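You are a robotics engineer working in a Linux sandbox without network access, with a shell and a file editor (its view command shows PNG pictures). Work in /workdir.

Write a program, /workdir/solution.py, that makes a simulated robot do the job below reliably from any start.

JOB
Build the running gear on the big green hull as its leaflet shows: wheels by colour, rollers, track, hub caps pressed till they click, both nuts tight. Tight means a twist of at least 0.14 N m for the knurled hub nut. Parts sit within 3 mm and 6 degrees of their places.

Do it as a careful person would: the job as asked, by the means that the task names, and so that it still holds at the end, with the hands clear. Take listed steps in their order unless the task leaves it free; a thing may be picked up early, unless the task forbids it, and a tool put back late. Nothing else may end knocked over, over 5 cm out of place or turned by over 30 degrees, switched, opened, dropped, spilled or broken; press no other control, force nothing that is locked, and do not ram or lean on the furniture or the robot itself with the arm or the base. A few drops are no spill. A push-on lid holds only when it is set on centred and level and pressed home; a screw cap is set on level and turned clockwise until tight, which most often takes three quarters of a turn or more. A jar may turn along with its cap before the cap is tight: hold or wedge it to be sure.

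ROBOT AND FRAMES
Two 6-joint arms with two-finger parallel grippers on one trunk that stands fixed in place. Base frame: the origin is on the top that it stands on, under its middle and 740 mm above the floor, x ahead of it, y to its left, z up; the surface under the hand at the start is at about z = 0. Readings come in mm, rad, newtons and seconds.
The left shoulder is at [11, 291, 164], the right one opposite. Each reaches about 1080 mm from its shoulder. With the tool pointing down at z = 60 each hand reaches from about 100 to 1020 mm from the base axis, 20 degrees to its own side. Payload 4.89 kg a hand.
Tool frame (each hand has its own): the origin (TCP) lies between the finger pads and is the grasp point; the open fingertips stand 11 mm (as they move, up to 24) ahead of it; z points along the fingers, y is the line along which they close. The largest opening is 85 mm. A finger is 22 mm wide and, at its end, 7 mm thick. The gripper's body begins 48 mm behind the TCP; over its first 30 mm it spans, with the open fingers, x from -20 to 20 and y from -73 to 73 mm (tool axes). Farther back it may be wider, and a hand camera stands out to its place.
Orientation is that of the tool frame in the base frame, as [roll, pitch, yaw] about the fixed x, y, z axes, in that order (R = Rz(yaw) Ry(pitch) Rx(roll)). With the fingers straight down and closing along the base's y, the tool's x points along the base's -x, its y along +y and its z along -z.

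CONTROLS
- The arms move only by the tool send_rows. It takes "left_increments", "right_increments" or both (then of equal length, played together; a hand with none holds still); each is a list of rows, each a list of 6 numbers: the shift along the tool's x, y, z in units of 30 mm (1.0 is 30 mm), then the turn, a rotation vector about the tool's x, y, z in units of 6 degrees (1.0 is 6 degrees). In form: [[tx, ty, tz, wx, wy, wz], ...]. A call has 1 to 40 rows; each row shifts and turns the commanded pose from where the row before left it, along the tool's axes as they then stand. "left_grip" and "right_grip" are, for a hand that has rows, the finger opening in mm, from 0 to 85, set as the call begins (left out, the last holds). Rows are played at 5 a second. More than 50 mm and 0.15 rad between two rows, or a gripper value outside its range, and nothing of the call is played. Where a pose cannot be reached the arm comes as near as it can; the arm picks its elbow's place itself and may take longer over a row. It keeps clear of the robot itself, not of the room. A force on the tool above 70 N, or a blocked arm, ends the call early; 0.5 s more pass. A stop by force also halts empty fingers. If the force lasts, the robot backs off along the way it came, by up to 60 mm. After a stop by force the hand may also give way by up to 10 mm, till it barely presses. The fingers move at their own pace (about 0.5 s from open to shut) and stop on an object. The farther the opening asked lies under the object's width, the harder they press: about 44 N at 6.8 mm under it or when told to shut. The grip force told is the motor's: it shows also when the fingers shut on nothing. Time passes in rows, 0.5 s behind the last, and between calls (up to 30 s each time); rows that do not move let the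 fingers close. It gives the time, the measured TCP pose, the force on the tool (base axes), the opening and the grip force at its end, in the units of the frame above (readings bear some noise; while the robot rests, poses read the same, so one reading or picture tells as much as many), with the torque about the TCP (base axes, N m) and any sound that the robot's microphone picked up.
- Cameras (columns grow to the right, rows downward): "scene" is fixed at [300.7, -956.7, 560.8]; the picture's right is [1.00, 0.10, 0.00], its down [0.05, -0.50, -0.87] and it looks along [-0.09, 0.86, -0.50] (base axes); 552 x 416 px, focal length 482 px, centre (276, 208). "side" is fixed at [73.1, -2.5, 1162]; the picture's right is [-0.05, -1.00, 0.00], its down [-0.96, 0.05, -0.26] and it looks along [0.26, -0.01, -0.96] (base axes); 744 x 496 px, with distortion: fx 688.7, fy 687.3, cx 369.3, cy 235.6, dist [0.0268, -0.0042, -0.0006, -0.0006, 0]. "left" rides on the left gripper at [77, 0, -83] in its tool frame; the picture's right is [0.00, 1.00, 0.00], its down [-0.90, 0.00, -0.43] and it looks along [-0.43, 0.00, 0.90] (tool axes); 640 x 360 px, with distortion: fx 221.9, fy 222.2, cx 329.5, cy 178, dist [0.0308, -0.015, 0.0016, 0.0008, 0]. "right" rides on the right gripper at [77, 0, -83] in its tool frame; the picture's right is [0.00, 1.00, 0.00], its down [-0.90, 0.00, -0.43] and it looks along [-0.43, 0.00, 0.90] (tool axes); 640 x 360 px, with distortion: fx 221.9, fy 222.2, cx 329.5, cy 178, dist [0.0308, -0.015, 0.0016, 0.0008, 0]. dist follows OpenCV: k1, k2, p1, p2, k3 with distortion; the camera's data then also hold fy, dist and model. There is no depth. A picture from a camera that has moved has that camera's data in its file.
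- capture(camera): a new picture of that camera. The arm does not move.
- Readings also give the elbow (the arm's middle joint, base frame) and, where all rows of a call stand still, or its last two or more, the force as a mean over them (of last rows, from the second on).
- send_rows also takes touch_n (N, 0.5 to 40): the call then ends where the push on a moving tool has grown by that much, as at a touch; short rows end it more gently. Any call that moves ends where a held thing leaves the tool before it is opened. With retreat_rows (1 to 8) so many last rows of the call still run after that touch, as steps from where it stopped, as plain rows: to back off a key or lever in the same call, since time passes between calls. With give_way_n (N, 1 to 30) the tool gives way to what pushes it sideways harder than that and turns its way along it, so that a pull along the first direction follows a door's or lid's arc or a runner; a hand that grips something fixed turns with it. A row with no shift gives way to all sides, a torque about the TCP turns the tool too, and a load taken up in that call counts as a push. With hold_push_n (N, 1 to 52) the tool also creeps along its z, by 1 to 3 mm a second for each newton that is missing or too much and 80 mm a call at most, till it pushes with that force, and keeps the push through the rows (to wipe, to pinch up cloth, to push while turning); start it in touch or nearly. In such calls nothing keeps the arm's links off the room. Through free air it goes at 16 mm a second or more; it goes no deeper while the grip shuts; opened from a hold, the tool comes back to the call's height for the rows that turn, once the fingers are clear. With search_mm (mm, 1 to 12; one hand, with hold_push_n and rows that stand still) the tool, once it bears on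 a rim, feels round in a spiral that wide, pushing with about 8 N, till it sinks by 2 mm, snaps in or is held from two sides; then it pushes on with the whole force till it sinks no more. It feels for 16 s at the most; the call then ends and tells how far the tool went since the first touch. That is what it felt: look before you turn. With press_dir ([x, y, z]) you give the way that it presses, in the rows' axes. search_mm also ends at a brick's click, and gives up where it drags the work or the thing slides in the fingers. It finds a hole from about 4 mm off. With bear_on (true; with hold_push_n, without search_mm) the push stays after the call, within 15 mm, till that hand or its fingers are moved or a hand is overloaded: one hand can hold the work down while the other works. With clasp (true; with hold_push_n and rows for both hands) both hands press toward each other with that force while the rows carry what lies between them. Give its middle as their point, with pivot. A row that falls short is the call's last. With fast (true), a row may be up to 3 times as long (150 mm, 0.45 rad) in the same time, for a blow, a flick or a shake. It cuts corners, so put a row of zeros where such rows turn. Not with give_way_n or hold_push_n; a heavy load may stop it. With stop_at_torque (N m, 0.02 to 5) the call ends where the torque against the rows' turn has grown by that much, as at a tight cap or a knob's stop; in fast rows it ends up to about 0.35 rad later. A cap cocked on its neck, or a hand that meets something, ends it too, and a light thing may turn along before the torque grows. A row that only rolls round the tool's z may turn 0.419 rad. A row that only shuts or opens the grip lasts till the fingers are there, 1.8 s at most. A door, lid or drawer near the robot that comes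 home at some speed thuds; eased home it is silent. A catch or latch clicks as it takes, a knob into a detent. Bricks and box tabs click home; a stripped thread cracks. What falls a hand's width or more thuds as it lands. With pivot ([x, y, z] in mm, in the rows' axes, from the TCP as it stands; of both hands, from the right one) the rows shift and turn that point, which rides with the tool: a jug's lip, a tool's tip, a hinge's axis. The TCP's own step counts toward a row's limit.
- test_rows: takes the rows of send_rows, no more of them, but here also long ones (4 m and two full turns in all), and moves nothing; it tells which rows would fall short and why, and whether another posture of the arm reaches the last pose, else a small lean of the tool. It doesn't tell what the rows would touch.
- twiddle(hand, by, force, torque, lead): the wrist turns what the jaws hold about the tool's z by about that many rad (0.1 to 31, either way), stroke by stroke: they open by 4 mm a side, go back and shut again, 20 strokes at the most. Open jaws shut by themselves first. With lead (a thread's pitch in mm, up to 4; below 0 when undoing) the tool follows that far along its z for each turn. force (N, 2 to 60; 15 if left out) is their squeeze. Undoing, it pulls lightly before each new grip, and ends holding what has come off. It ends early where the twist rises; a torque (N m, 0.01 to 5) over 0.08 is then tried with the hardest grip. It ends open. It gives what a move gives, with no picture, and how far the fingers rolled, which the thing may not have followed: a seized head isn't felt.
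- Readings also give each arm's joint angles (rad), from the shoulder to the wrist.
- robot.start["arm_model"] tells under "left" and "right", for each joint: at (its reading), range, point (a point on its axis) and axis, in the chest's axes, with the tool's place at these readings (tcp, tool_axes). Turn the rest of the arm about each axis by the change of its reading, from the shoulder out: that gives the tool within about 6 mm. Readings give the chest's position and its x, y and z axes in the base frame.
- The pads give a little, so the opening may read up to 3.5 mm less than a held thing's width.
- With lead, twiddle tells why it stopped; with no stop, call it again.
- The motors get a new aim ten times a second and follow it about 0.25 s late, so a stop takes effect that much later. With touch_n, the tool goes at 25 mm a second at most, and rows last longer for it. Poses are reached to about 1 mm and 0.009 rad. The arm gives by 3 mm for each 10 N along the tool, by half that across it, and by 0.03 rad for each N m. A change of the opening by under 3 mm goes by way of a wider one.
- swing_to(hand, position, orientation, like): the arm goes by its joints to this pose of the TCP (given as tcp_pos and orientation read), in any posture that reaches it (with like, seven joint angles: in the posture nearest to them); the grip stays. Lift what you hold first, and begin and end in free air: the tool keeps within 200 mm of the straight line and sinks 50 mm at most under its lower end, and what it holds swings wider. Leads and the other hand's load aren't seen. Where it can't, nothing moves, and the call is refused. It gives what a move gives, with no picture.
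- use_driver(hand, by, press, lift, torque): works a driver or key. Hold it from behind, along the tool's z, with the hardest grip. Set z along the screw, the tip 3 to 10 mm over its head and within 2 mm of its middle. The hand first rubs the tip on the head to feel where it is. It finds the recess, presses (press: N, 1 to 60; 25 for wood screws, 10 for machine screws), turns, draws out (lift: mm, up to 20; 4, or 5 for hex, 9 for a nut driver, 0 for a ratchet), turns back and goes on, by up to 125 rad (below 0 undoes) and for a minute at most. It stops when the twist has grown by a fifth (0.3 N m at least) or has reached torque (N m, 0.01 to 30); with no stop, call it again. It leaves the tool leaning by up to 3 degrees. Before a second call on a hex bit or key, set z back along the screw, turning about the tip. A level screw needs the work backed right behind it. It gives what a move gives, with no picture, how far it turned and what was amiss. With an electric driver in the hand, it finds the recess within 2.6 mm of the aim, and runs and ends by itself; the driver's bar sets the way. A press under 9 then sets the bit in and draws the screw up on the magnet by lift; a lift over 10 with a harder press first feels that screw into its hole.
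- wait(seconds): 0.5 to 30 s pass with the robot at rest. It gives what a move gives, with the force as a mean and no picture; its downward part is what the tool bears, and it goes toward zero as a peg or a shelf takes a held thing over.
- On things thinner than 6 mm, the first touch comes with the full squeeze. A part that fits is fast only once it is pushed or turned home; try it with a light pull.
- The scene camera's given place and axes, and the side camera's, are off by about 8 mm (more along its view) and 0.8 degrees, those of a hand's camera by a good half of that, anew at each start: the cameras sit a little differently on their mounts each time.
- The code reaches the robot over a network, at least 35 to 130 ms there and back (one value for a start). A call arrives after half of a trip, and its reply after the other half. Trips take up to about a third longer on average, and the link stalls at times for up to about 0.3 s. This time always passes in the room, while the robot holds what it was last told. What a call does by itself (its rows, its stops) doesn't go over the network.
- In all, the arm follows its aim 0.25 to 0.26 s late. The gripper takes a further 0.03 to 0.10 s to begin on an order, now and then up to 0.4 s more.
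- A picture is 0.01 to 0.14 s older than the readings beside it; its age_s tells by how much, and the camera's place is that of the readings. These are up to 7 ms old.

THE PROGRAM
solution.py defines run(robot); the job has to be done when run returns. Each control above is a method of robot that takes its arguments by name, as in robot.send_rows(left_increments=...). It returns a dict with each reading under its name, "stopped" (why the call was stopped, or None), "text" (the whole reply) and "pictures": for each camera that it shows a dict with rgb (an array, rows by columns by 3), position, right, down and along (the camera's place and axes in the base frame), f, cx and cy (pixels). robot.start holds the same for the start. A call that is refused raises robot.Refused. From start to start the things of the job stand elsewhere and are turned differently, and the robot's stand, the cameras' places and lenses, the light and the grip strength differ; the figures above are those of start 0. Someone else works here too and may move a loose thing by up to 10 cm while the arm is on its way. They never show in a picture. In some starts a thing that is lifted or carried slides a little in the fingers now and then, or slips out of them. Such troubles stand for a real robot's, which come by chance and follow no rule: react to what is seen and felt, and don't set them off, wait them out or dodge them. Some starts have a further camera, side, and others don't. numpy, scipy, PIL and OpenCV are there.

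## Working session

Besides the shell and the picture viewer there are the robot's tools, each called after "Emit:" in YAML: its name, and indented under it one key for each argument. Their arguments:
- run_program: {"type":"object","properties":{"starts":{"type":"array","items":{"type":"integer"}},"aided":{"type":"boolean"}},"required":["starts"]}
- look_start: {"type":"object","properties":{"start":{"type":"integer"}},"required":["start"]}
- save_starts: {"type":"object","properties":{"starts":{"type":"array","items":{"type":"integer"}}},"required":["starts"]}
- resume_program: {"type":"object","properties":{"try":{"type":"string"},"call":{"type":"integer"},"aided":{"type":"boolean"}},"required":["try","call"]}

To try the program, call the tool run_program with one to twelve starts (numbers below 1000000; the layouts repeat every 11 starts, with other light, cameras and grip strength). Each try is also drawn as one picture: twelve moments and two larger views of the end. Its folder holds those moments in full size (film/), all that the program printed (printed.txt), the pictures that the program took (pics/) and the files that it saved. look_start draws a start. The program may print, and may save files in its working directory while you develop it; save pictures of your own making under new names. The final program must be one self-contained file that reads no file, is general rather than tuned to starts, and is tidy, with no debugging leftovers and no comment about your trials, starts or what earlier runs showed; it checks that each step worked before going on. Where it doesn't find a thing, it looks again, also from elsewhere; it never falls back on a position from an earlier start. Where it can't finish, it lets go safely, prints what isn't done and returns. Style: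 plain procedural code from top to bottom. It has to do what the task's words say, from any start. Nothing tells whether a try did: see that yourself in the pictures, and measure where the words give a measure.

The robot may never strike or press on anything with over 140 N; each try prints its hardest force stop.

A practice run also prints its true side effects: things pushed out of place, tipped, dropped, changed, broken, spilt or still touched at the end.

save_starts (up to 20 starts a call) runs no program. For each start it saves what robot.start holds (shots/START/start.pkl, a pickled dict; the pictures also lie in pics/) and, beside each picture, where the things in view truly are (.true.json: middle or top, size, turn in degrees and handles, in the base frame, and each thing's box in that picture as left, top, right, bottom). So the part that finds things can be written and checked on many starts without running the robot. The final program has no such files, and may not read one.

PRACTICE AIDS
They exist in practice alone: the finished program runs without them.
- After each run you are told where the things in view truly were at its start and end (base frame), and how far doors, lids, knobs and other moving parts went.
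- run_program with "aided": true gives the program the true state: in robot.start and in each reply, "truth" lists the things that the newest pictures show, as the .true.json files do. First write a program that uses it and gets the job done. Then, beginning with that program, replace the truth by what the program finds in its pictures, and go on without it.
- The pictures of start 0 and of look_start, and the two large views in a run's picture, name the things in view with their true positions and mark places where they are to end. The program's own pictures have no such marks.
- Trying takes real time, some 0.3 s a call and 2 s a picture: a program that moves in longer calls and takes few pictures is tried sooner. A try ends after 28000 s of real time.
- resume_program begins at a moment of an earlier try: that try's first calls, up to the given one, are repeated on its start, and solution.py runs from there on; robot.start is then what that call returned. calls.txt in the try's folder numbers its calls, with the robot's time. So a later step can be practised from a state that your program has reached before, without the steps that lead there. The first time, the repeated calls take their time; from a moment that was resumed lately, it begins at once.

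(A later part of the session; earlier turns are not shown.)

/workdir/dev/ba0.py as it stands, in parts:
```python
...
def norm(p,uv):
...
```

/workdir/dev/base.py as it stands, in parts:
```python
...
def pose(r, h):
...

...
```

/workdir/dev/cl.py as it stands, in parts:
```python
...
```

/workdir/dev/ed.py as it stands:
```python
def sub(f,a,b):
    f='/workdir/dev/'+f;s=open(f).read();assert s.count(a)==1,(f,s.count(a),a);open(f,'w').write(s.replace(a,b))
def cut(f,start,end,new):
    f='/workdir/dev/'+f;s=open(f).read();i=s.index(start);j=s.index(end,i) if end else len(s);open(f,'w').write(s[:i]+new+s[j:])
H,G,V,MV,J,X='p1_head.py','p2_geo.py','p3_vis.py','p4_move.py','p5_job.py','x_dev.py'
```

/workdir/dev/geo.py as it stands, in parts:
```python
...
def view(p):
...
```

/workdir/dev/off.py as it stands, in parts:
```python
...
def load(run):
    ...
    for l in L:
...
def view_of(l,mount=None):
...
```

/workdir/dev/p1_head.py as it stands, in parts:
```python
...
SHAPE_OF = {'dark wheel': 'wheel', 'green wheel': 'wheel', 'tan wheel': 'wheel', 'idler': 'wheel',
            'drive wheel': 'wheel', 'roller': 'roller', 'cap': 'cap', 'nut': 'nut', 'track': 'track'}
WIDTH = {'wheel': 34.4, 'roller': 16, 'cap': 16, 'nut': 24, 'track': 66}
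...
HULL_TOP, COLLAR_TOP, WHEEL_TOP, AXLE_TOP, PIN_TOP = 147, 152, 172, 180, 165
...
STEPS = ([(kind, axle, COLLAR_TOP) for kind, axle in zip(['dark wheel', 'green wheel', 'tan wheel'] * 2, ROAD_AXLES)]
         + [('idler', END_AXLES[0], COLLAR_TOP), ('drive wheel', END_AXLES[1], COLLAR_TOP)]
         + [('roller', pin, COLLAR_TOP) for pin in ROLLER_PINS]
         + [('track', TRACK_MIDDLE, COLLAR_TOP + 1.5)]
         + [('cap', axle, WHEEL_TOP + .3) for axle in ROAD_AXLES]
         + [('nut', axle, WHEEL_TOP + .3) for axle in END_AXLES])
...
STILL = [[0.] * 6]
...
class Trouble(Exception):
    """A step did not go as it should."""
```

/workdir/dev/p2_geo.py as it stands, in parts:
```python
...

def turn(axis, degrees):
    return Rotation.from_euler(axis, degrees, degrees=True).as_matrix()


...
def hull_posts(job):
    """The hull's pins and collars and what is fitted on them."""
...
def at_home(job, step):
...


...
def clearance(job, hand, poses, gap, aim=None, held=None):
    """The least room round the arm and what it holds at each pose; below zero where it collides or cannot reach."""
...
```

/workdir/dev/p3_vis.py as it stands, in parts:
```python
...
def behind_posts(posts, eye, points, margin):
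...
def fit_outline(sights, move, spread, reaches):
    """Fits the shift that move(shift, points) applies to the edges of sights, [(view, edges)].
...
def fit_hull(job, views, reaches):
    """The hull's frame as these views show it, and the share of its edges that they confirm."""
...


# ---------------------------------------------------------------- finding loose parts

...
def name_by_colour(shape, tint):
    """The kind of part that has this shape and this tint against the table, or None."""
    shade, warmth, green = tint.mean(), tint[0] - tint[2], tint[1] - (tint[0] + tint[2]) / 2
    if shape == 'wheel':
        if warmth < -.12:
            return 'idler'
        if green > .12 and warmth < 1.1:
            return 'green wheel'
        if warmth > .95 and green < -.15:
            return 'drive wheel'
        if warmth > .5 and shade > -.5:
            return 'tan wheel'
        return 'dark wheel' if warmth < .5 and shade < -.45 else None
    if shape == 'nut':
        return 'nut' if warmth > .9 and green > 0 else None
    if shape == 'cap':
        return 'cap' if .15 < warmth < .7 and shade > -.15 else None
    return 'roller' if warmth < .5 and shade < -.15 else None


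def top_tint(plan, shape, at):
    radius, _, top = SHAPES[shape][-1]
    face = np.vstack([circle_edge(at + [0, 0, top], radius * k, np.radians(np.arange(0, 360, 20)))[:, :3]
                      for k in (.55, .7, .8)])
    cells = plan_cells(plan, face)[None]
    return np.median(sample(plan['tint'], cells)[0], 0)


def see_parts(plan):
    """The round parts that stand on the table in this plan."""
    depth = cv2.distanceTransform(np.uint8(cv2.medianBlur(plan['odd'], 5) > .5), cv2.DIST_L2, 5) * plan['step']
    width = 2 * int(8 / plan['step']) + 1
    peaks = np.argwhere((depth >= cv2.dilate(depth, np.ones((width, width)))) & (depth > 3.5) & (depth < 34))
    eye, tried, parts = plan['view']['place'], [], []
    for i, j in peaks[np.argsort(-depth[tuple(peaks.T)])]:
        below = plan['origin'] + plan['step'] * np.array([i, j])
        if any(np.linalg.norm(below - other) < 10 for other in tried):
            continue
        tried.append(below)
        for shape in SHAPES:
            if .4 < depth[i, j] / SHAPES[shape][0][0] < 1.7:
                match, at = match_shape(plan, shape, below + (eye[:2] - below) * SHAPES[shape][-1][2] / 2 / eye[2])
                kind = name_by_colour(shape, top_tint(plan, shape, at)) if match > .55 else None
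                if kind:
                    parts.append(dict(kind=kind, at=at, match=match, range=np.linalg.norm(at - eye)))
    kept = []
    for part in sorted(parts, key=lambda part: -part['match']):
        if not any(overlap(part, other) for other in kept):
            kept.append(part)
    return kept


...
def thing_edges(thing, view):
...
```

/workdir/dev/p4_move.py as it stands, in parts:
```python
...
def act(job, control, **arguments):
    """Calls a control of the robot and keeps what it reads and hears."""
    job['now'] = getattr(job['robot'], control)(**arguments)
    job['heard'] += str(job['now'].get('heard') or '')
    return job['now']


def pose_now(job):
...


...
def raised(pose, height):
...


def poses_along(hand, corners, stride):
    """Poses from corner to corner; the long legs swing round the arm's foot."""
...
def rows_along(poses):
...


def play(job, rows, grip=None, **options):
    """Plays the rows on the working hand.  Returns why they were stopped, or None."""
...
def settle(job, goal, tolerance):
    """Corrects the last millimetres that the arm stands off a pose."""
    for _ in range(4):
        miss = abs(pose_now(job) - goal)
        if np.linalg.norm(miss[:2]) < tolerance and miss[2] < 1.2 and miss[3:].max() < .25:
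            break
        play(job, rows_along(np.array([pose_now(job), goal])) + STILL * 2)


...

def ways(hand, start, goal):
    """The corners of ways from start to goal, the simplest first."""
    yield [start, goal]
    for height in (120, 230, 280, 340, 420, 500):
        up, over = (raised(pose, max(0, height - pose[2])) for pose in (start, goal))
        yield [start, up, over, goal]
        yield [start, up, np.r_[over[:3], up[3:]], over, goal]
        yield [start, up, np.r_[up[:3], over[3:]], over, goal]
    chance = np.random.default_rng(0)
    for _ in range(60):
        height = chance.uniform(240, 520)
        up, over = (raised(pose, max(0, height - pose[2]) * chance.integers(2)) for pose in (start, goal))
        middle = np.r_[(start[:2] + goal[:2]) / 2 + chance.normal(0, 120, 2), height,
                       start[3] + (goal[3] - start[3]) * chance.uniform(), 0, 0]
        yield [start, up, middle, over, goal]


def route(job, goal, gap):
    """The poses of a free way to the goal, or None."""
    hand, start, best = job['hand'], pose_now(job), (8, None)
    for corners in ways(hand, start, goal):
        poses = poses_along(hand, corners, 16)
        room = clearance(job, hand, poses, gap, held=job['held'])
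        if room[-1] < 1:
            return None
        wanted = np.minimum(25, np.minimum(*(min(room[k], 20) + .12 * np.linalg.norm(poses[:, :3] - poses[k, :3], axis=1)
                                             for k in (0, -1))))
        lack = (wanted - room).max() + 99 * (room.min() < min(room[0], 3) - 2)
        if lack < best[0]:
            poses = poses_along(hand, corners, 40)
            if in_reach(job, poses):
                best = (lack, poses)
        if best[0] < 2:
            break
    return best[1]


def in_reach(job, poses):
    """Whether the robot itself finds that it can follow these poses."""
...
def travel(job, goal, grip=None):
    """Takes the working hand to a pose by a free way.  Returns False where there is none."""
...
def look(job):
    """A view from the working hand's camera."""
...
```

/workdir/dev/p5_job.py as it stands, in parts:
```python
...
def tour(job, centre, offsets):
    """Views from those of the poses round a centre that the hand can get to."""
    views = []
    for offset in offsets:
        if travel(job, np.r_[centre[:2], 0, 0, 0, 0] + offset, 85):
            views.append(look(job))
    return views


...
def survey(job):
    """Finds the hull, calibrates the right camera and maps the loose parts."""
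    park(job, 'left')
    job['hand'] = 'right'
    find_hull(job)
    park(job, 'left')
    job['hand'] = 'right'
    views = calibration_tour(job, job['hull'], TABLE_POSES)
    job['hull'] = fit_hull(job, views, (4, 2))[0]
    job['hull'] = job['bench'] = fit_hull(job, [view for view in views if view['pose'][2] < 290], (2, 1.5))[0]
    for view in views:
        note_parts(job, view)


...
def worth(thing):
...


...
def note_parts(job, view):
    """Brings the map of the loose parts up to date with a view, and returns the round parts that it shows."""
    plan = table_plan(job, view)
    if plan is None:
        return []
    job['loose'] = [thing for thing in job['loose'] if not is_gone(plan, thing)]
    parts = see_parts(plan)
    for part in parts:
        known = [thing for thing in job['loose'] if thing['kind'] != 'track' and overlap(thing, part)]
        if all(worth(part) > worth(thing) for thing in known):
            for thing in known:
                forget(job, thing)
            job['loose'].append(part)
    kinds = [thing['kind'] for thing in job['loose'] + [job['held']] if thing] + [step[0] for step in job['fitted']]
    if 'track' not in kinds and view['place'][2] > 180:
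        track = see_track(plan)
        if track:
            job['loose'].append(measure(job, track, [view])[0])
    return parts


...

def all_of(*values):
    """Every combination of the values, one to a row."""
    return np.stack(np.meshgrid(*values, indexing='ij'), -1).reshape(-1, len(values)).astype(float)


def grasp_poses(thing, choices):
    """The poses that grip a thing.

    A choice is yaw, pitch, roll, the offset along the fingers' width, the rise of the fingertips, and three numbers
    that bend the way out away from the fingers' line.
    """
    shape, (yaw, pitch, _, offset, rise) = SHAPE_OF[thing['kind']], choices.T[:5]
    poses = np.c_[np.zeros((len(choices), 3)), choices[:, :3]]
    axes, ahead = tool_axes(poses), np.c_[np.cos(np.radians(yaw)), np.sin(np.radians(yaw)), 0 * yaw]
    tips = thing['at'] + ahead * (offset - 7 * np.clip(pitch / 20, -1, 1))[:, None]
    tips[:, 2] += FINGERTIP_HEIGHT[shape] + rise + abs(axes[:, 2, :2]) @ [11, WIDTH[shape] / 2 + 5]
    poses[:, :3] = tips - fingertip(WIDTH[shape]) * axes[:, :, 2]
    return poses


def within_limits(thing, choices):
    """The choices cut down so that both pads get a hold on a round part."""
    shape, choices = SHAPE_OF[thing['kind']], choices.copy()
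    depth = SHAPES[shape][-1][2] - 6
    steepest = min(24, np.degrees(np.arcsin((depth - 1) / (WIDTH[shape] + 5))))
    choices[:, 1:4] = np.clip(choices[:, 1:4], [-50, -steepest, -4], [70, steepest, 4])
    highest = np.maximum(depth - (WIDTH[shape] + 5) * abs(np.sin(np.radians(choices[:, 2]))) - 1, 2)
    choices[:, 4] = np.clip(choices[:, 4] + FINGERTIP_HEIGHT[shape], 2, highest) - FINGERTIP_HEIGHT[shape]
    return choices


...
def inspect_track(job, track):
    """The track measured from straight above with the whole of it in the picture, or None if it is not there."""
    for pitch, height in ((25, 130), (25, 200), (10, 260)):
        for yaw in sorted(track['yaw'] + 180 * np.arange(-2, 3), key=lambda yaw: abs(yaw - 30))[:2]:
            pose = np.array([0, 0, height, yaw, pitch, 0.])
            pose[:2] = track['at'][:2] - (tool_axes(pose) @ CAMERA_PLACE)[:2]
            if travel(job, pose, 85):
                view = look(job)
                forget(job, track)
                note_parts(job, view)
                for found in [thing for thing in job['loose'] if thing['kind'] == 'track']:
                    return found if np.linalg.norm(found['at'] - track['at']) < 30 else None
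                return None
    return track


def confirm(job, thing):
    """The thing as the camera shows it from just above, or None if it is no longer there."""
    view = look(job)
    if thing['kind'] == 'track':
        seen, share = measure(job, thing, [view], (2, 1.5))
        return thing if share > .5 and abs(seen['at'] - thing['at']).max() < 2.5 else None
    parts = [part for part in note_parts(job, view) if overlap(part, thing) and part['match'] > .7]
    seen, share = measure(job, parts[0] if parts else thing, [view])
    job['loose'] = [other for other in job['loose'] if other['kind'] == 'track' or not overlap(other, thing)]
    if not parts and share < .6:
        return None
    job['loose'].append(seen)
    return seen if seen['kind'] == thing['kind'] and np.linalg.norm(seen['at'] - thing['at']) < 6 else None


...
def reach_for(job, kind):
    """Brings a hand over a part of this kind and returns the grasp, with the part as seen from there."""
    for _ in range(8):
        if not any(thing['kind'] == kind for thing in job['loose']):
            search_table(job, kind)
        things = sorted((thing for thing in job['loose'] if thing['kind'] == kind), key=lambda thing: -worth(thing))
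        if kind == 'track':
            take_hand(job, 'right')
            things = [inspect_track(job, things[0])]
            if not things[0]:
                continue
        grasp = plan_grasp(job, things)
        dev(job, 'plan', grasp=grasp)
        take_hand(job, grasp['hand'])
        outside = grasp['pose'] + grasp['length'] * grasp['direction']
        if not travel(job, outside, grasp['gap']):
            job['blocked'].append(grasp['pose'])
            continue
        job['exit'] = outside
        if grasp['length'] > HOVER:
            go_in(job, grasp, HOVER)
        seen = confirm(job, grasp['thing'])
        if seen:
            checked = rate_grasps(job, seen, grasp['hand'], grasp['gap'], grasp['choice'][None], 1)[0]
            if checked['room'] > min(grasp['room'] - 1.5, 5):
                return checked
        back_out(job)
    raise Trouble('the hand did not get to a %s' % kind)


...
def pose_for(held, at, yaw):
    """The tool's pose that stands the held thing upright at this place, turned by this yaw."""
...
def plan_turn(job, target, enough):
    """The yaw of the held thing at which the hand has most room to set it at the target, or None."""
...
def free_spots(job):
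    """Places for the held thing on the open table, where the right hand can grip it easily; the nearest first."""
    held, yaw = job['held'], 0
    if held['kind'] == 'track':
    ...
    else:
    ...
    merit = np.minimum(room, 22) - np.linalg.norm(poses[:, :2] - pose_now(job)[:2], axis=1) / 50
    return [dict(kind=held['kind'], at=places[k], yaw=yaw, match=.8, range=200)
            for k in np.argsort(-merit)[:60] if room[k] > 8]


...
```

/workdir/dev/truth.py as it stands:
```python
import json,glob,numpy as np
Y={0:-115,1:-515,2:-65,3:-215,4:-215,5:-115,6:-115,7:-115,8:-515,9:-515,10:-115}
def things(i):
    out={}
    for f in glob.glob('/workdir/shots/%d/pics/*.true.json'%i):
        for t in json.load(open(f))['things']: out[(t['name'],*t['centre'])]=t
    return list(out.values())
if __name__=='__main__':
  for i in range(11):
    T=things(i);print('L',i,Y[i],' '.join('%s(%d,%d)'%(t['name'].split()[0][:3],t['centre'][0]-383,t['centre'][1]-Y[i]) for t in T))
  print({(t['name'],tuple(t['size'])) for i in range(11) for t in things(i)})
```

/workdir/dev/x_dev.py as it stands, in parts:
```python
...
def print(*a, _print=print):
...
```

```bash
cd /workdir && cat > /tmp/e1.py <<'E'
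exec(open('/workdir/dev/ed.py').read())
sub(MV,"""    job['now'] = getattr(job['robot'], control)(**arguments)
""","""    try:
        job['now'] = getattr(job['robot'], control)(**arguments)
    except job['robot'].Refused as refusal:
        raise Trouble('the robot refused a move (%s)' % refusal)
""")
sub(MV,"play(job, rows_along(np.array([pose_now(job), goal])) + STILL * 2)","play(job, rows_along(poses_along(job['hand'], [pose_now(job), goal], 30)) + STILL * 2)")
cut(MV,'def ways(','    chance = np.random','''def bent(job, corners, gap):
    """The corners of a way that is pushed aside, bit by bit, from what this one comes too near to."""
    poses, steps = poses_along(job['hand'], corners, 30), all_of(*[[0, -7, 7]] * 3, [0], [0], [0])
    for _ in range(12 * (len(poses) > 2)):
        poses[1:-1] = (poses[:-2] + 4 * poses[1:-1] + poses[2:]) / 6
        trials = poses[1:-1, None] + steps
        room = clearance(job, job['hand'], trials.reshape(-1, 6), gap, held=job['held']).reshape(len(trials), -1)
        poses[1:-1] = trials[np.arange(len(trials)), (np.minimum(room, 26) - abs(steps).sum(1) / 20).argmax(1)]
    return list(poses)


def ways(job, goal, gap):
    """The corners of ways to the goal, the simplest first."""
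    start = pose_now(job)
    yield [start, goal]
    for height in (120, 230, 280, 340, 420, 500):
        up, over = (raised(pose, max(0, height - pose[2])) for pose in (start, goal))
        yield [start, up, over, goal]
        yield [start, up, np.r_[over[:3], up[3:]], over, goal]
        yield [start, up, np.r_[up[:3], over[3:]], over, goal]
    yield bent(job, [start, goal], gap)
    yield bent(job, [start, *(raised(pose, max(0, 260 - pose[2])) for pose in (start, goal)), goal], gap)
''')
sub(MV,"for corners in ways(hand, start, goal):","for corners in ways(job, goal, gap):")
sub(MV,"hand, start, best = job['hand'], pose_now(job), (8, None)","hand, best = job['hand'], (8, None)")
cut(J,'def all_of(','def grasp_poses','')
sub(G,"def turn(axis","""def all_of(*values):
    \"\"\"Every combination of the values, one to a row.\"\"\"
    return np.stack(np.meshgrid(*values, indexing='ij'), -1).reshape(-1, len(values)).astype(float)


def turn(axis""")
E
python3 /tmp/e1.py; cat > dev/t30.py <<'E'
exec(open('/workdir/dev/off.py').read())
class R:
    Refused=Exception
    def test_rows(self,**k): return dict(text='every row is in reach')
for s in (12,19,20):
    L=load('runs/012_start%d'%s)
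    for l in L:
        if l['tag']=='trouble' and l['job']['held'] and l['job']['held']['kind']=='track':
            job=dict(l['job'],now=l['r'],robot=R());held=job['held'];step=STEPS[11]
            yaw=plan_turn(job,at_home(job,step),.5)
            hover=AXLE_TOP-step[2]+35
            goal=raised(pose_for(held,at_home(job,step)['at'],yaw),hover)
            print(s,'start',pose_now(job),'goal',goal);t=time.time()
            p=route(job,goal,66);print('  route',None if p is None else len(p),'%.1f s'%(time.time()-t))
            for k,c in enumerate(ways(job,goal,66)):
                if k in (19,20):
                    p=poses_along('right',c,16);print('  ',k,clearance(job,'right',p,66,held=held).round())
                    if k==20: print(np.array(c)[:,:3].T.round());break
E
python3 dev/t30.py
```

```text
12 start [ 264.5  -538.5    93.4   -90.79   29.79   -0.09] goal [ 394.14 -516.63  241.1   -90.09   29.91    0.  ]
  route None 8.3 s
   19 [12. 16. 18. 14.  9.  7.  6.  7. 14. 13. 13. 19. 28. 25. 24. 26. 30. 61. 63. 65.]
   20 [12. 20. 17. 13.  9.  7.  6.  5. 10. 15. 17. 21. 27. 27. 27. 29. 32. 39. 52. 59. 67. 76. 78. 75. 72. 69. 65.]
[[ 264.  274.  290.  304.  309.  306.  305.  312.  325.  343.  361.  378.  394.]
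 [-538. -535. -545. -579. -578. -562. -551. -541. -533. -527. -523. -519. -517.]
 [  93.   88.  118.  177.  221.  240.  254.  259.  260.  258.  254.  248.  241.]]
12 start [ 263.4  -514.1    92.5   -90.39   10.2    -0.21] goal [ 394.14 -515.4   240.1   -90.09   10.2     0.  ]
  route None 8.4 s
   19 [13. 18. 20. 17. 13. 10.  8. 12. 15. 15. 13. 18. 28. 25. 29. 60. 62. 63. 65.]
   20 [13. 19. 26. 22. 19. 18. 14. 12. 12. 13. 20. 19. 19. 22. 27. 27. 29. 31. 35. 45. 61. 70. 80. 80. 79. 76. 73. 69. 65.]
[[ 263.  263.  276.  302.  308.  302.  300.  308.  322.  341.  360.  378.  394.]
 [-514. -531. -560. -567. -546. -533. -524. -519. -516. -515. -515. -515. -515.]
 [  92.   79.  104.  167.  212.  240.  254.  259.  259.  258.  254.  248.  240.]]
12 start [ 263.2  -516.6    91.9   -89.82    9.91    0.02] goal [ 394.14 -515.18  238.8   -90.09    9.97    0.  ]
  route None 8.8 s
   19 [12. 17. 19. 16. 13. 10.  7. 10. 16. 14. 12. 17. 26. 24. 27. 30. 61. 63. 65.]
   20 [12. 16. 21. 21. 19. 15. 13. 12. 13. 16. 20. 19. 20. 23. 27. 27. 28. 31. 34. 45. 61. 71. 81. 81. 79. 76. 73. 69. 65.]
[[ 263.  276.  289.  302.  303.  300.  300.  308.  322.  341.  360.  378.  394.]
 [-517. -557. -561. -570. -552. -538. -529. -523. -519. -517. -516. -515. -515.]
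 [  92.   91.  131.  177.  225.  240.  253.  258.  259.  257.  253.  247.  239.]]
19 start [ 271.9  -475.3    93.6   -91.31   19.71   -0.32] goal [ 393.02 -515.02  241.1   -89.99   19.71    0.  ]
  route None 8.7 s
   19 [15. 11.  8.  3.  1.  3. 11. 11. 11. 13. 20. 25. 30. 27. 26. 30. 60. 63. 65.]
   20 [15. 18. 15. 12. 11.  8.  5.  8. 11. 12. 15. 21. 28. 28. 29. 31. 33. 42. 49. 56. 65. 74. 80. 78. 75. 72. 69. 65.]
[[ 272.  276.  288.  302.  312.  308.  307.  314.  327.  344.  362.  378.  393.]
 [-475. -465. -449. -428. -444. -457. -469. -480. -489. -497. -504. -510. -515.]
 [  94.   92.  118.  166.  222.  241.  254.  260.  261.  259.  254.  248.  241.]]
19 start [ 287.7  -495.2    95.    -90.33   20.     -0.21] goal [ 393.02 -514.71  241.1   -89.99   20.      0.  ]
  route None 8.7 s
   19 [10. 10.  8.  5.  3.  5. 11. 10. 10. 13. 21. 24. 27. 26. 28. 30. 61. 63. 65.]
   20 [10. 13. 18. 20. 15. 12.  7.  5.  3.  4.  7. 12. 13. 19. 30. 31. 33. 41. 54. 71. 78. 77. 75. 72. 68. 65.]
[[ 288.  269.  290.  309.  317.  316.  319.  329.  343.  360.  377.  393.]
 [-495. -522. -508. -526. -522. -514. -507. -505. -506. -509. -512. -515.]
 [  95.   87.  115.  177.  223.  237.  248.  254.  255.  253.  248.  241.]]
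19 start [ 285.   -492.9    93.1   -90.39   19.88   -0.09] goal [ 393.02 -514.36  240.5   -89.99   20.      0.  ]
  route None 13.7 s
   19 [13. 11. 11.  7.  5.  1.  9. 10. 12. 13. 20. 26. 31. 27. 26. 29. 60. 62. 65.]
   20 [13. 17. 19. 14. 11.  8.  4.  2.  2. 10. 10. 12. 15. 20. 26. 29. 32. 40. 53. 71. 79. 78. 75. 72. 69. 65.]
[[ 285.  269.  290.  305.  314.  315.  318.  327.  342.  360.  377.  393.]
 [-493. -516. -506. -534. -522. -512. -506. -504. -505. -508. -511. -514.]
 [  93.   87.  116.  160.  223.  237.  249.  255.  256.  253.  248.  240.]]
20 start [ 258.5  -469.3    94.9    85.4   -20.      0.03] goal [ 393.89 -512.64  241.4    89.97  -20.11    0.  ]
  route None 8.1 s
   19 [10. 17. 24. 19. 15.  9.  8.  6.  9.  7.  8. 12. 21. 21. 22. 26. 29. 61. 63. 65.]
   20 [10. 19. 24. 20. 18. 13. 10.  6. 10. 13. 13. 15. 20. 29. 29. 27. 30. 33. 40. 46. 53. 62. 71. 80. 78. 75. 72. 69. 65.]
[[ 258.  272.  282.  305.  312.  302.  301.  308.  322.  340.  359.  377.  394.]
 [-469. -454. -445. -424. -439. -450. -461. -473. -484. -493. -501. -507. -513.]
 [  95.   82.  104.  168.  221.  243.  256.  261.  261.  259.  254.  249.  241.]]
20 start [ 223.5  -522.9    91.2   -89.47   29.62   -0.09] goal [ 393.89 -515.78  239.7   -90.03   29.97    0.  ]
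  route None 10.0 s
   19 [ 9. 12. 18. 26. 22. 18. 16.  9.  5.  4.  4.  9. 10. 12. 15. 21. 27. 31. 28. 28. 30. 61. 63. 65.]
   20 [  9.  17.  25.  17.  10.  -5. -19. -34. -45. -60. -75. -76. -61. -47. -32. -17.  -3.  11.  25.  27.  33.  35.  37.  42.  47.  54.  62.  71.  80.  77.  73.  69.  65.]
[[ 224.  223.  221.  216.  257.  279.  279.  287.  300.  317.  337.  357.  376.  394.]
 [-523. -532. -528. -531. -552. -568. -556. -544. -533. -526. -521. -518. -517. -516.]
 [  91.   75.   91.  138.  223.  270.  278.  277.  273.  267.  261.  255.  248.  240.]]
```

```bash
cd /workdir && cat > /tmp/e2.py <<'E'
exec(open('/workdir/dev/ed.py').read())
cut(MV,'def bent(','    chance = np.random','''def ways(start, goal):
    """The corners of ways from start to goal, the simplest first."""
    yield [start, goal]
    for height in (120, 230, 280, 340, 420, 500):
        up, over = (raised(pose, max(0, height - pose[2])) for pose in (start, goal))
        yield [start, up, over, goal]
        yield [start, up, np.r_[over[:3], up[3:]], over, goal]
        yield [start, up, np.r_[up[:3], over[3:]], over, goal]
    for shift in all_of([0, 25, -25, 50], [-90, 90, -180, 180, 0], [0], [0], [0], [0]):
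        low = [pose + shift * (pose[2] < 200) for pose in (start, goal)]
        up, over = (raised(pose, max(0, 250 - pose[2])) for pose in low)
        yield [start, low[0], up, over, low[1], goal]
''')
sub(MV,"for corners in ways(job, goal, gap):","for corners in ways(start, goal):")
sub(MV,"hand, best = job['hand'], (8, None)","hand, start, best = job['hand'], pose_now(job), (8, None)")
E
python3 /tmp/e2.py; cat > dev/t30.py <<'E'
exec(open('/workdir/dev/off.py').read())
class R:
    Refused=Exception
    def test_rows(self,**k): return dict(text='every row is in reach')
for s in (12,19,20):
    L=load('runs/012_start%d'%s)
    for l in L:
        if l['tag']=='trouble' and l['job']['held'] and l['job']['held']['kind']=='track':
            job=dict(l['job'],now=l['r'],robot=R());held=job['held'];step=STEPS[11]
            yaw=plan_turn(job,at_home(job,step),.5)
            hover=AXLE_TOP-step[2]+35
            goal=raised(pose_for(held,at_home(job,step)['at'],yaw),hover)
            print(s,'start',pose_now(job),'goal',goal);t=time.time()
            p=route(job,goal,66);print('  route',None if p is None else len(p),'%.1f s'%(time.time()-t))
            if p is not None: print(p[:,:3].T.round(),clearance(job,'right',p,66,held=held).round())
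E
python3 dev/t30.py
```

```text
12 start [ 264.5  -538.5    93.4   -90.79   29.79   -0.09] goal [ 394.14 -516.63  241.1   -90.09   29.91    0.  ]
  route 19 1.4 s
[[ 264.  264.  264.  264.  264.  264.  264.  264.  264.  264.  292.  316.  338.  357.  372.  385.  394.  394.  394.]
 [-538. -574. -610. -646. -682. -718. -718. -718. -718. -718. -695. -670. -642. -613. -582. -550. -517. -517. -517.]
 [  93.   93.   93.   93.   93.   93.  133.  172.  211.  250.  250.  250.  250.  250.  250.  250.  250.  241.  241.]] [12. 17. 25. 37. 43. 50. 51. 56. 63. 76. 79. 78. 74. 74. 74. 74. 74. 65. 65.]
12 start [ 263.4  -514.1    92.5   -90.39   10.2    -0.21] goal [ 394.14 -515.4   240.1   -90.09   10.2     0.  ]
  route 18 1.3 s
[[ 263.  263.  263.  263.  263.  263.  263.  263.  263.  263.  293.  319.  343.  364.  381.  394.  394.  394.]
 [-514. -550. -586. -622. -658. -694. -694. -694. -694. -694. -671. -645. -616. -584. -551. -515. -515. -515.]
 [  92.   92.   92.   92.   92.   92.  132.  171.  211.  250.  250.  250.  250.  250.  250.  250.  240.  240.]] [13. 17. 22. 31. 34. 43. 47. 47. 50. 64. 73. 78. 75. 75. 75. 75. 65. 65.]
12 start [ 263.2  -516.6    91.9   -89.82    9.91    0.02] goal [ 394.14 -515.18  238.8   -90.09    9.97    0.  ]
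  route 18 1.0 s
[[ 263.  263.  263.  263.  263.  263.  263.  263.  263.  263.  293.  320.  344.  364.  381.  394.  394.  394.]
 [-517. -553. -589. -625. -661. -697. -697. -697. -697. -697. -673. -647. -617. -585. -551. -515. -515. -515.]
 [  92.   92.   92.   92.   92.   92.  131.  171.  210.  250.  250.  250.  250.  250.  250.  250.  239.  239.]] [12. 16. 21. 31. 35. 44. 47. 48. 51. 65. 74. 79. 76. 76. 76. 76. 65. 65.]
19 start [ 271.9  -475.3    93.6   -91.31   19.71   -0.32] goal [ 393.02 -515.02  241.1   -89.99   19.71    0.  ]
  route 17 5.1 s
[[ 272.  272.  272.  272.  272.  272.  272.  272.  272.  272.  296.  320.  345.  369.  393.  393.  393.]
 [-475. -511. -547. -583. -619. -655. -655. -655. -655. -655. -627. -599. -571. -543. -515. -515. -515.]
 [  94.   94.   94.   94.   94.   94.  133.  172.  211.  250.  250.  250.  250.  250.  250.  241.  241.]] [15. 15. 20. 22. 22. 29. 29. 23. 26. 43. 49. 63. 74. 74. 74. 65. 65.]
19 start [ 287.7  -495.2    95.    -90.33   20.     -0.21] goal [ 393.02 -514.71  241.1   -89.99   20.      0.  ]
  route 18 5.3 s
[[ 288.  283.  278.  273.  268.  263.  263.  263.  263.  263.  290.  316.  340.  360.  378.  393.  393.  393.]
 [-495. -531. -567. -603. -639. -675. -675. -675. -675. -675. -655. -632. -607. -578. -547. -515. -515. -515.]
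 [  95.   95.   95.   95.   95.   95.  134.  172.  211.  250.  250.  250.  250.  250.  250.  250.  241.  241.]] [10. 12. 16. 22. 27. 43. 38. 29. 33. 48. 57. 70. 74. 74. 74. 74. 65. 65.]
19 start [ 285.   -492.9    93.1   -90.39   19.88   -0.09] goal [ 393.02 -514.36  240.5   -89.99   20.      0.  ]
  route 18 4.3 s
[[ 285.  280.  275.  270.  265.  260.  260.  260.  260.  260.  288.  314.  338.  359.  378.  393.  393.  393.]
 [-493. -529. -565. -601. -637. -673. -673. -673. -673. -673. -654. -631. -606. -578. -547. -514. -514. -514.]
 [  93.   93.   93.   93.   93.   93.  132.  172.  211.  250.  250.  250.  250.  250.  250.  250.  240.  240.]] [13. 14. 19. 25. 29. 46. 35. 25. 29. 45. 54. 67. 74. 74. 74. 74. 65. 65.]
20 start [ 258.5  -469.3    94.9    85.4   -20.      0.03] goal [ 393.89 -512.64  241.4    89.97  -20.11    0.  ]
  route None 5.2 s
20 start [ 223.5  -522.9    91.2   -89.47   29.62   -0.09] goal [ 393.89 -515.78  239.7   -90.03   29.97    0.  ]
  route 18 4.7 s
[[ 224.  234.  244.  254.  264.  274.  274.  274.  274.  274.  302.  327.  349.  368.  383.  394.  394.  394.]
 [-523. -559. -595. -631. -667. -703. -703. -703. -703. -703. -678. -649. -619. -586. -551. -516. -516. -516.]
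 [  91.   91.   91.   91.   91.   91.  131.  171.  210.  250.  250.  250.  250.  250.  250.  250.  240.  240.]] [ 9.  7. 11. 26. 43. 36. 38. 50. 57. 70. 75. 76. 75. 75. 75. 75. 65. 65.]
```

```bash
cd /workdir && cat > dev/t35.py <<'E'
exec(open('/workdir/dev/off.py').read())
L=load('runs/012_start20')
l=[l for l in L if l['tag']=='trouble' and l['job']['held'] and l['job']['held']['kind']=='track'][0]
job=dict(l['job'],now=l['r']);held=job['held'];step=STEPS[11]
yaw=plan_turn(job,at_home(job,step),.5);goal=raised(pose_for(held,at_home(job,step)['at'],yaw),61.5)
for k,c in enumerate(ways(pose_now(job),goal)):
    if 19<=k<39:
        p=poses_along('right',c,16);r=clearance(job,'right',p,66,held=held);r2=clearance(job,'right',p,66)
        print(k,(c[1]-c[0])[:2],r.min().round(),r2.min().round(),r[:22].round() if r.min()>-5 else '')
print(l['r']['right_joint angles'])
E
python3 dev/t35.py; python3 dev/cl.py 012_start20 438 450 300 | cut -c1-420
```

```text
19 [  0. -90.] -36.0 20.0 
20 [ 0. 90.] -37.0 -33.0 
21 [   0. -180.] 9.0 20.0 [10.  9.  9.  9. 11. 13. 15. 19. 22. 26. 30. 36. 42. 34. 25. 18. 13. 10. 10. 12. 17. 23.]
22 [  0. 180.] -33.0 -33.0 
23 [0. 0.] -49.0 12.0 
24 [ 25. -90.] -5.0 13.0 
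25 [25. 90.] -2.0 -2.0 [10. 12. 10.  8.  5.  3.  4.  0. -2. -2.  2.  0. -0.  2.  8. 15. 24. 32. 41. 49. 58. 67.]
26 [  25. -180.] 10.0 17.0 [10. 10. 11. 12. 15. 19. 24. 23. 24. 20. 17. 17. 20. 18. 17. 20. 26. 26. 29. 32. 40. 46.]
27 [ 25. 180.] -12.0 -12.0 
28 [25.  0.] -18.0 13.0 
29 [-25. -90.] -66.0 20.0 
30 [-25.  90.] -72.0 -69.0 
31 [ -25. -180.] -99.0 -99.0 
32 [-25. 180.] -61.0 -61.0 
33 [-25.   0.] -73.0 -9.0 
34 [ 50. -90.] -9.0 -9.0 
35 [50. 90.] -8.0 -8.0 
36 [  50. -180.] -2.0 -2.0 [10. 11. 13. 16. 21. 19. 13.  9. 10.  1. -2. -2.  0.  1. -2.  0.  7.  1.  4. 12. 25. 37.]
37 [ 50. 180.] 2.0 2.0 [10. 12. 10.  8.  5.  3.  4.  7.  5.  6.  9.  5.  2.  6. 11. 19. 24. 21. 24. 28. 37. 49.]
38 [50.  0.] -10.0 -10.0 
[-1.215, -0.693, 0.0, 2.621, 1.609, 1.426, -2.73]
440 23 {'right_grip': 85.0} [ 229.8 -517.3   81.6   85.7  -19.9    0.1] [0.2, 0.1, -0.4] 84.7  right joints allow a turn about the tool's z of: [0.524, 0.0]
442 3  [ 230.8 -515.2   80.4   85.6  -19.9    0.1] [0.6, 0.4, 0.1] 84.7  right joints allow a turn about the tool's z of: [0.349, 0.0]
443 7 {'touch_n': 6} [ 232.9 -501.5   47.6   86.2  -20.     0.1] [-0.5, 0.4, 0.1] 84.7  right hand out of reach, approached as far as the arm can: row 4 (row 4: the arm would meet the robot's body; short by 4.0 mm and 0.0 rad) | right joints allow a turn about the tool's z of: [0.524, 0.0]
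444 3  [ 232.7 -502.    48.    86.1  -19.9    0.1] [0.1, 0.7, -0.6] 84.7  right hand out of reach, approached as far as the arm can: row 1 (row 1: the arm would meet the robot's body; short by 24.0 mm and 0.0 rad) | right joints allow a turn about the tool's z of: [0.524, 0.0]
445 3  [ 232.7 -502.    48.    86.1  -19.9    0.1] [-0.1, 0.3, -0.5] 84.7  right hand out of reach, approached as far as the arm can: row 1 (row 1: the arm would meet the robot's body; short by 24.0 mm and 0.0 rad) | right joints allow a turn about the tool's z of: [0.524, 0.0]
446 3  [ 232.7 -502.    48.    86.1  -19.9    0.1] [-0.1, 0.3, -0.6] 84.7  right hand out of reach, approached as far as the arm can: row 1 (row 1: the arm would meet the robot's body; short by 24.0 mm and 0.0 rad) | right joints allow a turn about the tool's z of: [0.524, 0.0]
447 3  [ 232.7 -502.    48.    86.1  -19.9    0.1] [-1.1, 0.4, -0.2] 84.7  right hand out of reach, approached as far as the arm can: row 1 (row 1: the arm would meet the robot's body; short by 24.0 mm and 0.0 rad) | right joints allow a turn about the tool's z of: [0.524, 0.0]
448 2 {'right_grip': 0.0} [ 232.7 -502.    47.9   86.1  -19.9    0.1] [0.0, 0.5, -1.0] 0.0  right joints allow a turn about the tool's z of: [0.524, 0.0]
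449 2 {'right_grip': 85.0} [ 232.7 -502.    47.9   86.1  -19.9    0.1] [0.1, -0.2, -0.4] 85.1  right joints allow a turn about the tool's z of: [0.524, 0.0]
```

```bash
cd /workdir && cat > /tmp/e3.py <<'E'
exec(open('/workdir/dev/ed.py').read())
sub(MV,"hand, start, best = job['hand'], pose_now(job), (8, None)","hand, start, best = job['hand'], pose_now(job), (20 if job['held'] else 8, None)")
sub(MV,"poses = poses_along(hand, corners, 40)","poses = poses_along(hand, corners, 40 if lack < 8 else 16)")
# colours
cut(V,"    if shape == 'wheel':\n        if warmth < -.12","def top_tint","""    if shape == 'wheel':
        if warmth < -.1:
            return 'idler'
        if green > .11 and green > .35 * warmth:
            return 'green wheel'
        if warmth > .5 and green < -.09:
            return 'drive wheel'
        if .42 < warmth < .9 and -.07 < green < .04:
            return 'tan wheel'
        return 'dark wheel' if warmth < .38 and shade < -.45 else None
    if shape == 'nut':
        return 'nut' if warmth > .65 and .05 < green < .35 * warmth else None
    if shape == 'cap':
        return 'cap' if .15 < warmth < .5 and shade > -.15 else None
    return 'roller' if warmth < .4 and shade < -.3 else None


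""")
sub(V,"parts.append(dict(kind=kind, at=at,","parts.append(dict(kind=kind, names=[kind], at=at,")
sub(J,"""        if all(worth(part) > worth(thing) for thing in known):
""","""        for thing in known:
            if SHAPE_OF[thing['kind']] == SHAPE_OF[part['kind']]:
                part['names'] = thing['names'] = part['names'] + thing['names'][:4]
                part['kind'] = thing['kind'] = max(part['names'], key=part['names'].count)
        if all(worth(part) > worth(thing) for thing in known):
""")
sub(J,"dict(kind=held['kind'], at=places[k], yaw=yaw, match=.8, range=200)","dict(kind=held['kind'], names=[held['kind']], at=places[k], yaw=yaw, match=.8, range=200)")
sub(J,"""    view = look(job)
    if thing['kind'] == 'track':
        seen, share""","""    view, kind = look(job), thing['kind']
    if kind == 'track':
        seen, share""")
sub(J,"return seen if seen['kind'] == thing['kind'] and","return seen if seen['kind'] == kind and")
# hull
sub(V,"""# ---------------------------------------------------------------- finding loose parts""",'''def place_hull(job, views, enough):
    """Fits the hull from ever farther starts round its present frame, until the share that is met is enough."""
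    best = (job['hull'], 0)
    for shift in sorted(all_of(range(-8, 9, 4), range(-8, 9, 4), [0]), key=np.linalg.norm):
        fit = fit_hull(dict(job, hull=job['hull'] + shift), views, (3, 1.5, 1.5))
        best = max(best, fit, key=lambda fit: fit[1])
        if best[1] > enough:
            break
    return best


# ---------------------------------------------------------------- finding loose parts''')
sub(J,"""    job['hull'] = fit_hull(job, views, (4, 2))[0]
    job['hull'] = job['bench'] = fit_hull(job, [view for view in views if view['pose'][2] < 290], (2, 1.5))[0]
""","""    views.sort(key=lambda view: np.linalg.norm(view['pose'][:3] - np.r_[job['hull'][:2], 0]))
    job['hull'] = place_hull(job, views[:4], .7)[0]
    job['hull'] = job['bench'] = fit_hull(job, views[:8], (2, 1.5))[0]
""")
sub(J,"offset, 85):\n            views","offset, None if job['held'] else 85):\n            views")
# grasp limits
cut(J,"    choices[:, 1:4] = np.clip","    choices[:, 4] = np.clip","""    choices[:, 1:4] = np.clip(choices[:, 1:4], [-50, -steepest, -depth / 3], [70, steepest, depth / 3])
    highest = np.maximum(depth - 2 - (WIDTH[shape] + 5) * abs(np.sin(np.radians(choices[:, 2]))), 2)
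""")
sub(J,"""        if not travel(job, outside, grasp['gap']):
            job""","""        if not (travel(job, outside, grasp['gap']) and in_reach(job, np.linspace(pose_now(job), grasp['pose'], 8))):
            job""")
E
python3 /tmp/e3.py; cat > dev/t36.py <<'E'
exec(open('/workdir/dev/off.py').read())
from collections import Counter
D=pickle.load(open('/workdir/dev/tints.pkl','rb'))
print(Counter((d[2],name_by_colour(SHAPE_OF[d[2]],d[5])) for d in D))
E
python3 dev/t36.py; python3 dev/t30.py | grep route; cat dev/t24.py
```

```text
Counter({('cap', 'cap'): 721, ('nut', 'nut'): 225, ('roller', 'roller'): 209, ('green wheel', 'green wheel'): 167, ('dark wheel', 'dark wheel'): 154, ('tan wheel', 'tan wheel'): 147, ('drive wheel', 'drive wheel'): 129, ('idler', 'idler'): 96, ('dark wheel', None): 4, ('drive wheel', None): 3, ('idler', None): 3, ('tan wheel', None): 2, ('tan wheel', 'dark wheel'): 1, ('nut', None): 1})
  route 19 1.0 s
  route 18 0.8 s
  route 18 0.8 s
  route 17 4.0 s
  route 18 6.1 s
  route 18 5.5 s
  route 36 4.5 s
  route 18 4.3 s
exec(open('/workdir/dev/off.py').read())
from multiprocessing import Pool
def one(a):
    i,p=a;job=mkjob(i,1);th=min(job['loose'],key=lambda t:np.linalg.norm(t['at'][:2]-[383,Y[i]]-p));shape=SHAPE_OF[th['kind']];out='%d %s %s'%(i,shape,p)
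    for st in GRASP_STYLES[-2:]:
        t=time.time();g=best_grasp(job,th,*st[:4]);out+='\n   %s %s room %.1f len %d dir %s %.0fs'%(g['hand'],g['choice'],g['room'],g['length'],g['direction'][:3],time.time()-t)
    return out
if __name__=='__main__':
    print('\n'.join(Pool(2).map(one,[(0,(124,157)),(0,(97,-138)),(7,(131,164)),(4,(133,-164)),(10,(127,-172))],1)))
```

```bash
cd /workdir && python3 dev/t24.py; cat > dev/t37.py <<'E'
exec(open('/workdir/dev/off.py').read())
from multiprocessing import Pool
def chk(job,step,v):
    th=at_home(job,step);e=thing_edges(th,v);posts=[p for p in hull_posts(dict(job,fitted=[s for s in job['fitted'] if s!=step]))]
    e=e[~behind_posts(posts,v['place'],e[:,:3],-.5)]
    sh,share=fit_outline([(v,e)],lambda s,p:p+s,[.7,.7,.7],(2,1.5))
    return share,sh,len(e)
def one(s):
    L=load('/workdir/runs/012_start%d'%s);out=[]
    for k,l in enumerate(L):
        if l['tag']=='left':
            job=l['job'];step=job['fitted'][-1];v=view_of(l);job=dict(job,hull=np.array([383.,Y[s%11],0]) if s in(13,20) and len(job['fitted'])<8 else job['hull'])
            a=chk(job,step,v);nxt=[t for t in STEPS if t not in job['fitted'] and SHAPE_OF[t[0]]==SHAPE_OF[step[0]]]
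            b=chk(job,nxt[0],v) if nxt else (np.nan,0,0)
            out.append((s,k,SHAPE_OF[step[0]],a,b))
    return out
if __name__=='__main__':
    D=sum(Pool(2).map(one,range(11,22),1),[])
    for sh in ('wheel','roller','cap','track'):
        E=[d for d in D if d[2]==sh];print(sh,'present',np.sort([d[3][0] for d in E])[:12],np.median([d[3][0] for d in E]),'absent',np.sort([d[4][0] for d in E if d[4][2]>15])[-8:])
        print('   shift max',abs(np.array([d[3][1] for d in E])).max(0),'low:',[(d[0],d[1]) for d in sorted(E,key=lambda d:d[3][0])[:4]])
E
python3 dev/t37.py
```

```text
0 wheel (124, 157)
   right [-21.88 -26.31 -15.46  -3.83  -4.     0.31   0.15  -0.37] room 6.3 len 84 dir [0.02 0.75 0.66] 26s
   left [-21.88 -26.31 -15.46  -3.83  -4.     0.31   0.15  -0.37] room 6.3 len 84 dir [0.02 0.75 0.66] 25s
0 roller (97, -138)
   right [ 29.05 -13.29  13.78   3.54  -0.8    0.08   0.03  -0.12] room 3.3 len 108 dir [ 0.   -0.33  0.94] 26s
   left [ 29.05 -13.29  13.78   3.54  -0.8    0.08   0.03   0.88] room 3.3 len 108 dir [ 0.   -0.16  0.99] 20s
7 wheel (131, 164)
   right [-14.18 -26.38 -15.36  -3.75  -4.     0.05  -0.24   0.94] room 5.3 len 120 dir [-0.17  0.06  0.98] 26s
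   left [-14.18 -26.38 -15.36  -3.75  -4.     0.05  -0.24   0.94] room 5.3 len 120 dir [-0.17  0.06  0.98] 24s
4 roller (133, -164)
   right [  6.58 -30.62  23.6   -2.62  -3.41   0.19  -0.15   0.62] room 8.5 len 132 dir [-0.15 -0.39  0.91] 26s
   left [ 30.46 -17.07  -4.42  -2.18   0.91   0.05   0.18  -0.05] room -2.7 len 132 dir [-0.26  0.11  0.96] 17s
10 roller (127, -172)
   right [ 11.44 -27.17  17.78  -2.75  -1.41   0.28  -0.01   1.13] room 9.1 len 132 dir [-0.04 -0.2   0.98] 14s
   left [  3.19 -25.69  21.02  -1.68  -3.24   0.06   0.03   0.95] room 8.4 len 84 dir [-0.17 -0.19  0.97] 9s
wheel present [0.54 0.58 0.6  0.6  0.6  0.62 0.63 0.64 0.64 0.65 0.66 0.66] 0.7745098039215687 absent [0.14 0.14 0.15 0.17 0.19 0.22 0.24 0.27]
   shift max [1.39 1.22 2.78] low: [(15, 59), (20, 62), (14, 48), (19, 21)]
roller present [0.62 0.68 0.71 0.72 0.72 0.72 0.74 0.74 0.75 0.75 0.75 0.75] 0.7794117647058824 absent [0.19 0.21 0.21 0.22 0.22 0.24 0.25 0.34]
   shift max [0.73 0.79 0.53] low: [(17, 68), (18, 98), (18, 102), (19, 53)]
cap present [0.57 0.65 0.7  0.7  0.72 0.75 0.75 0.78 0.78 0.8  0.8  0.82] 1.0 absent [0.8  0.82 0.82 0.82 0.82 0.82 0.82 0.88]
   shift max [1.11 0.84 0.98] low: [(12, 88), (18, 130), (11, 88), (20, 104)]
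track present [0.53 0.66 0.67 0.67 0.68 0.69 0.69 0.71] 0.6750935488699297 absent []
   shift max [0.43 1.94 2.19] low: [(18, 118), (11, 76), (16, 73), (15, 78)]
```

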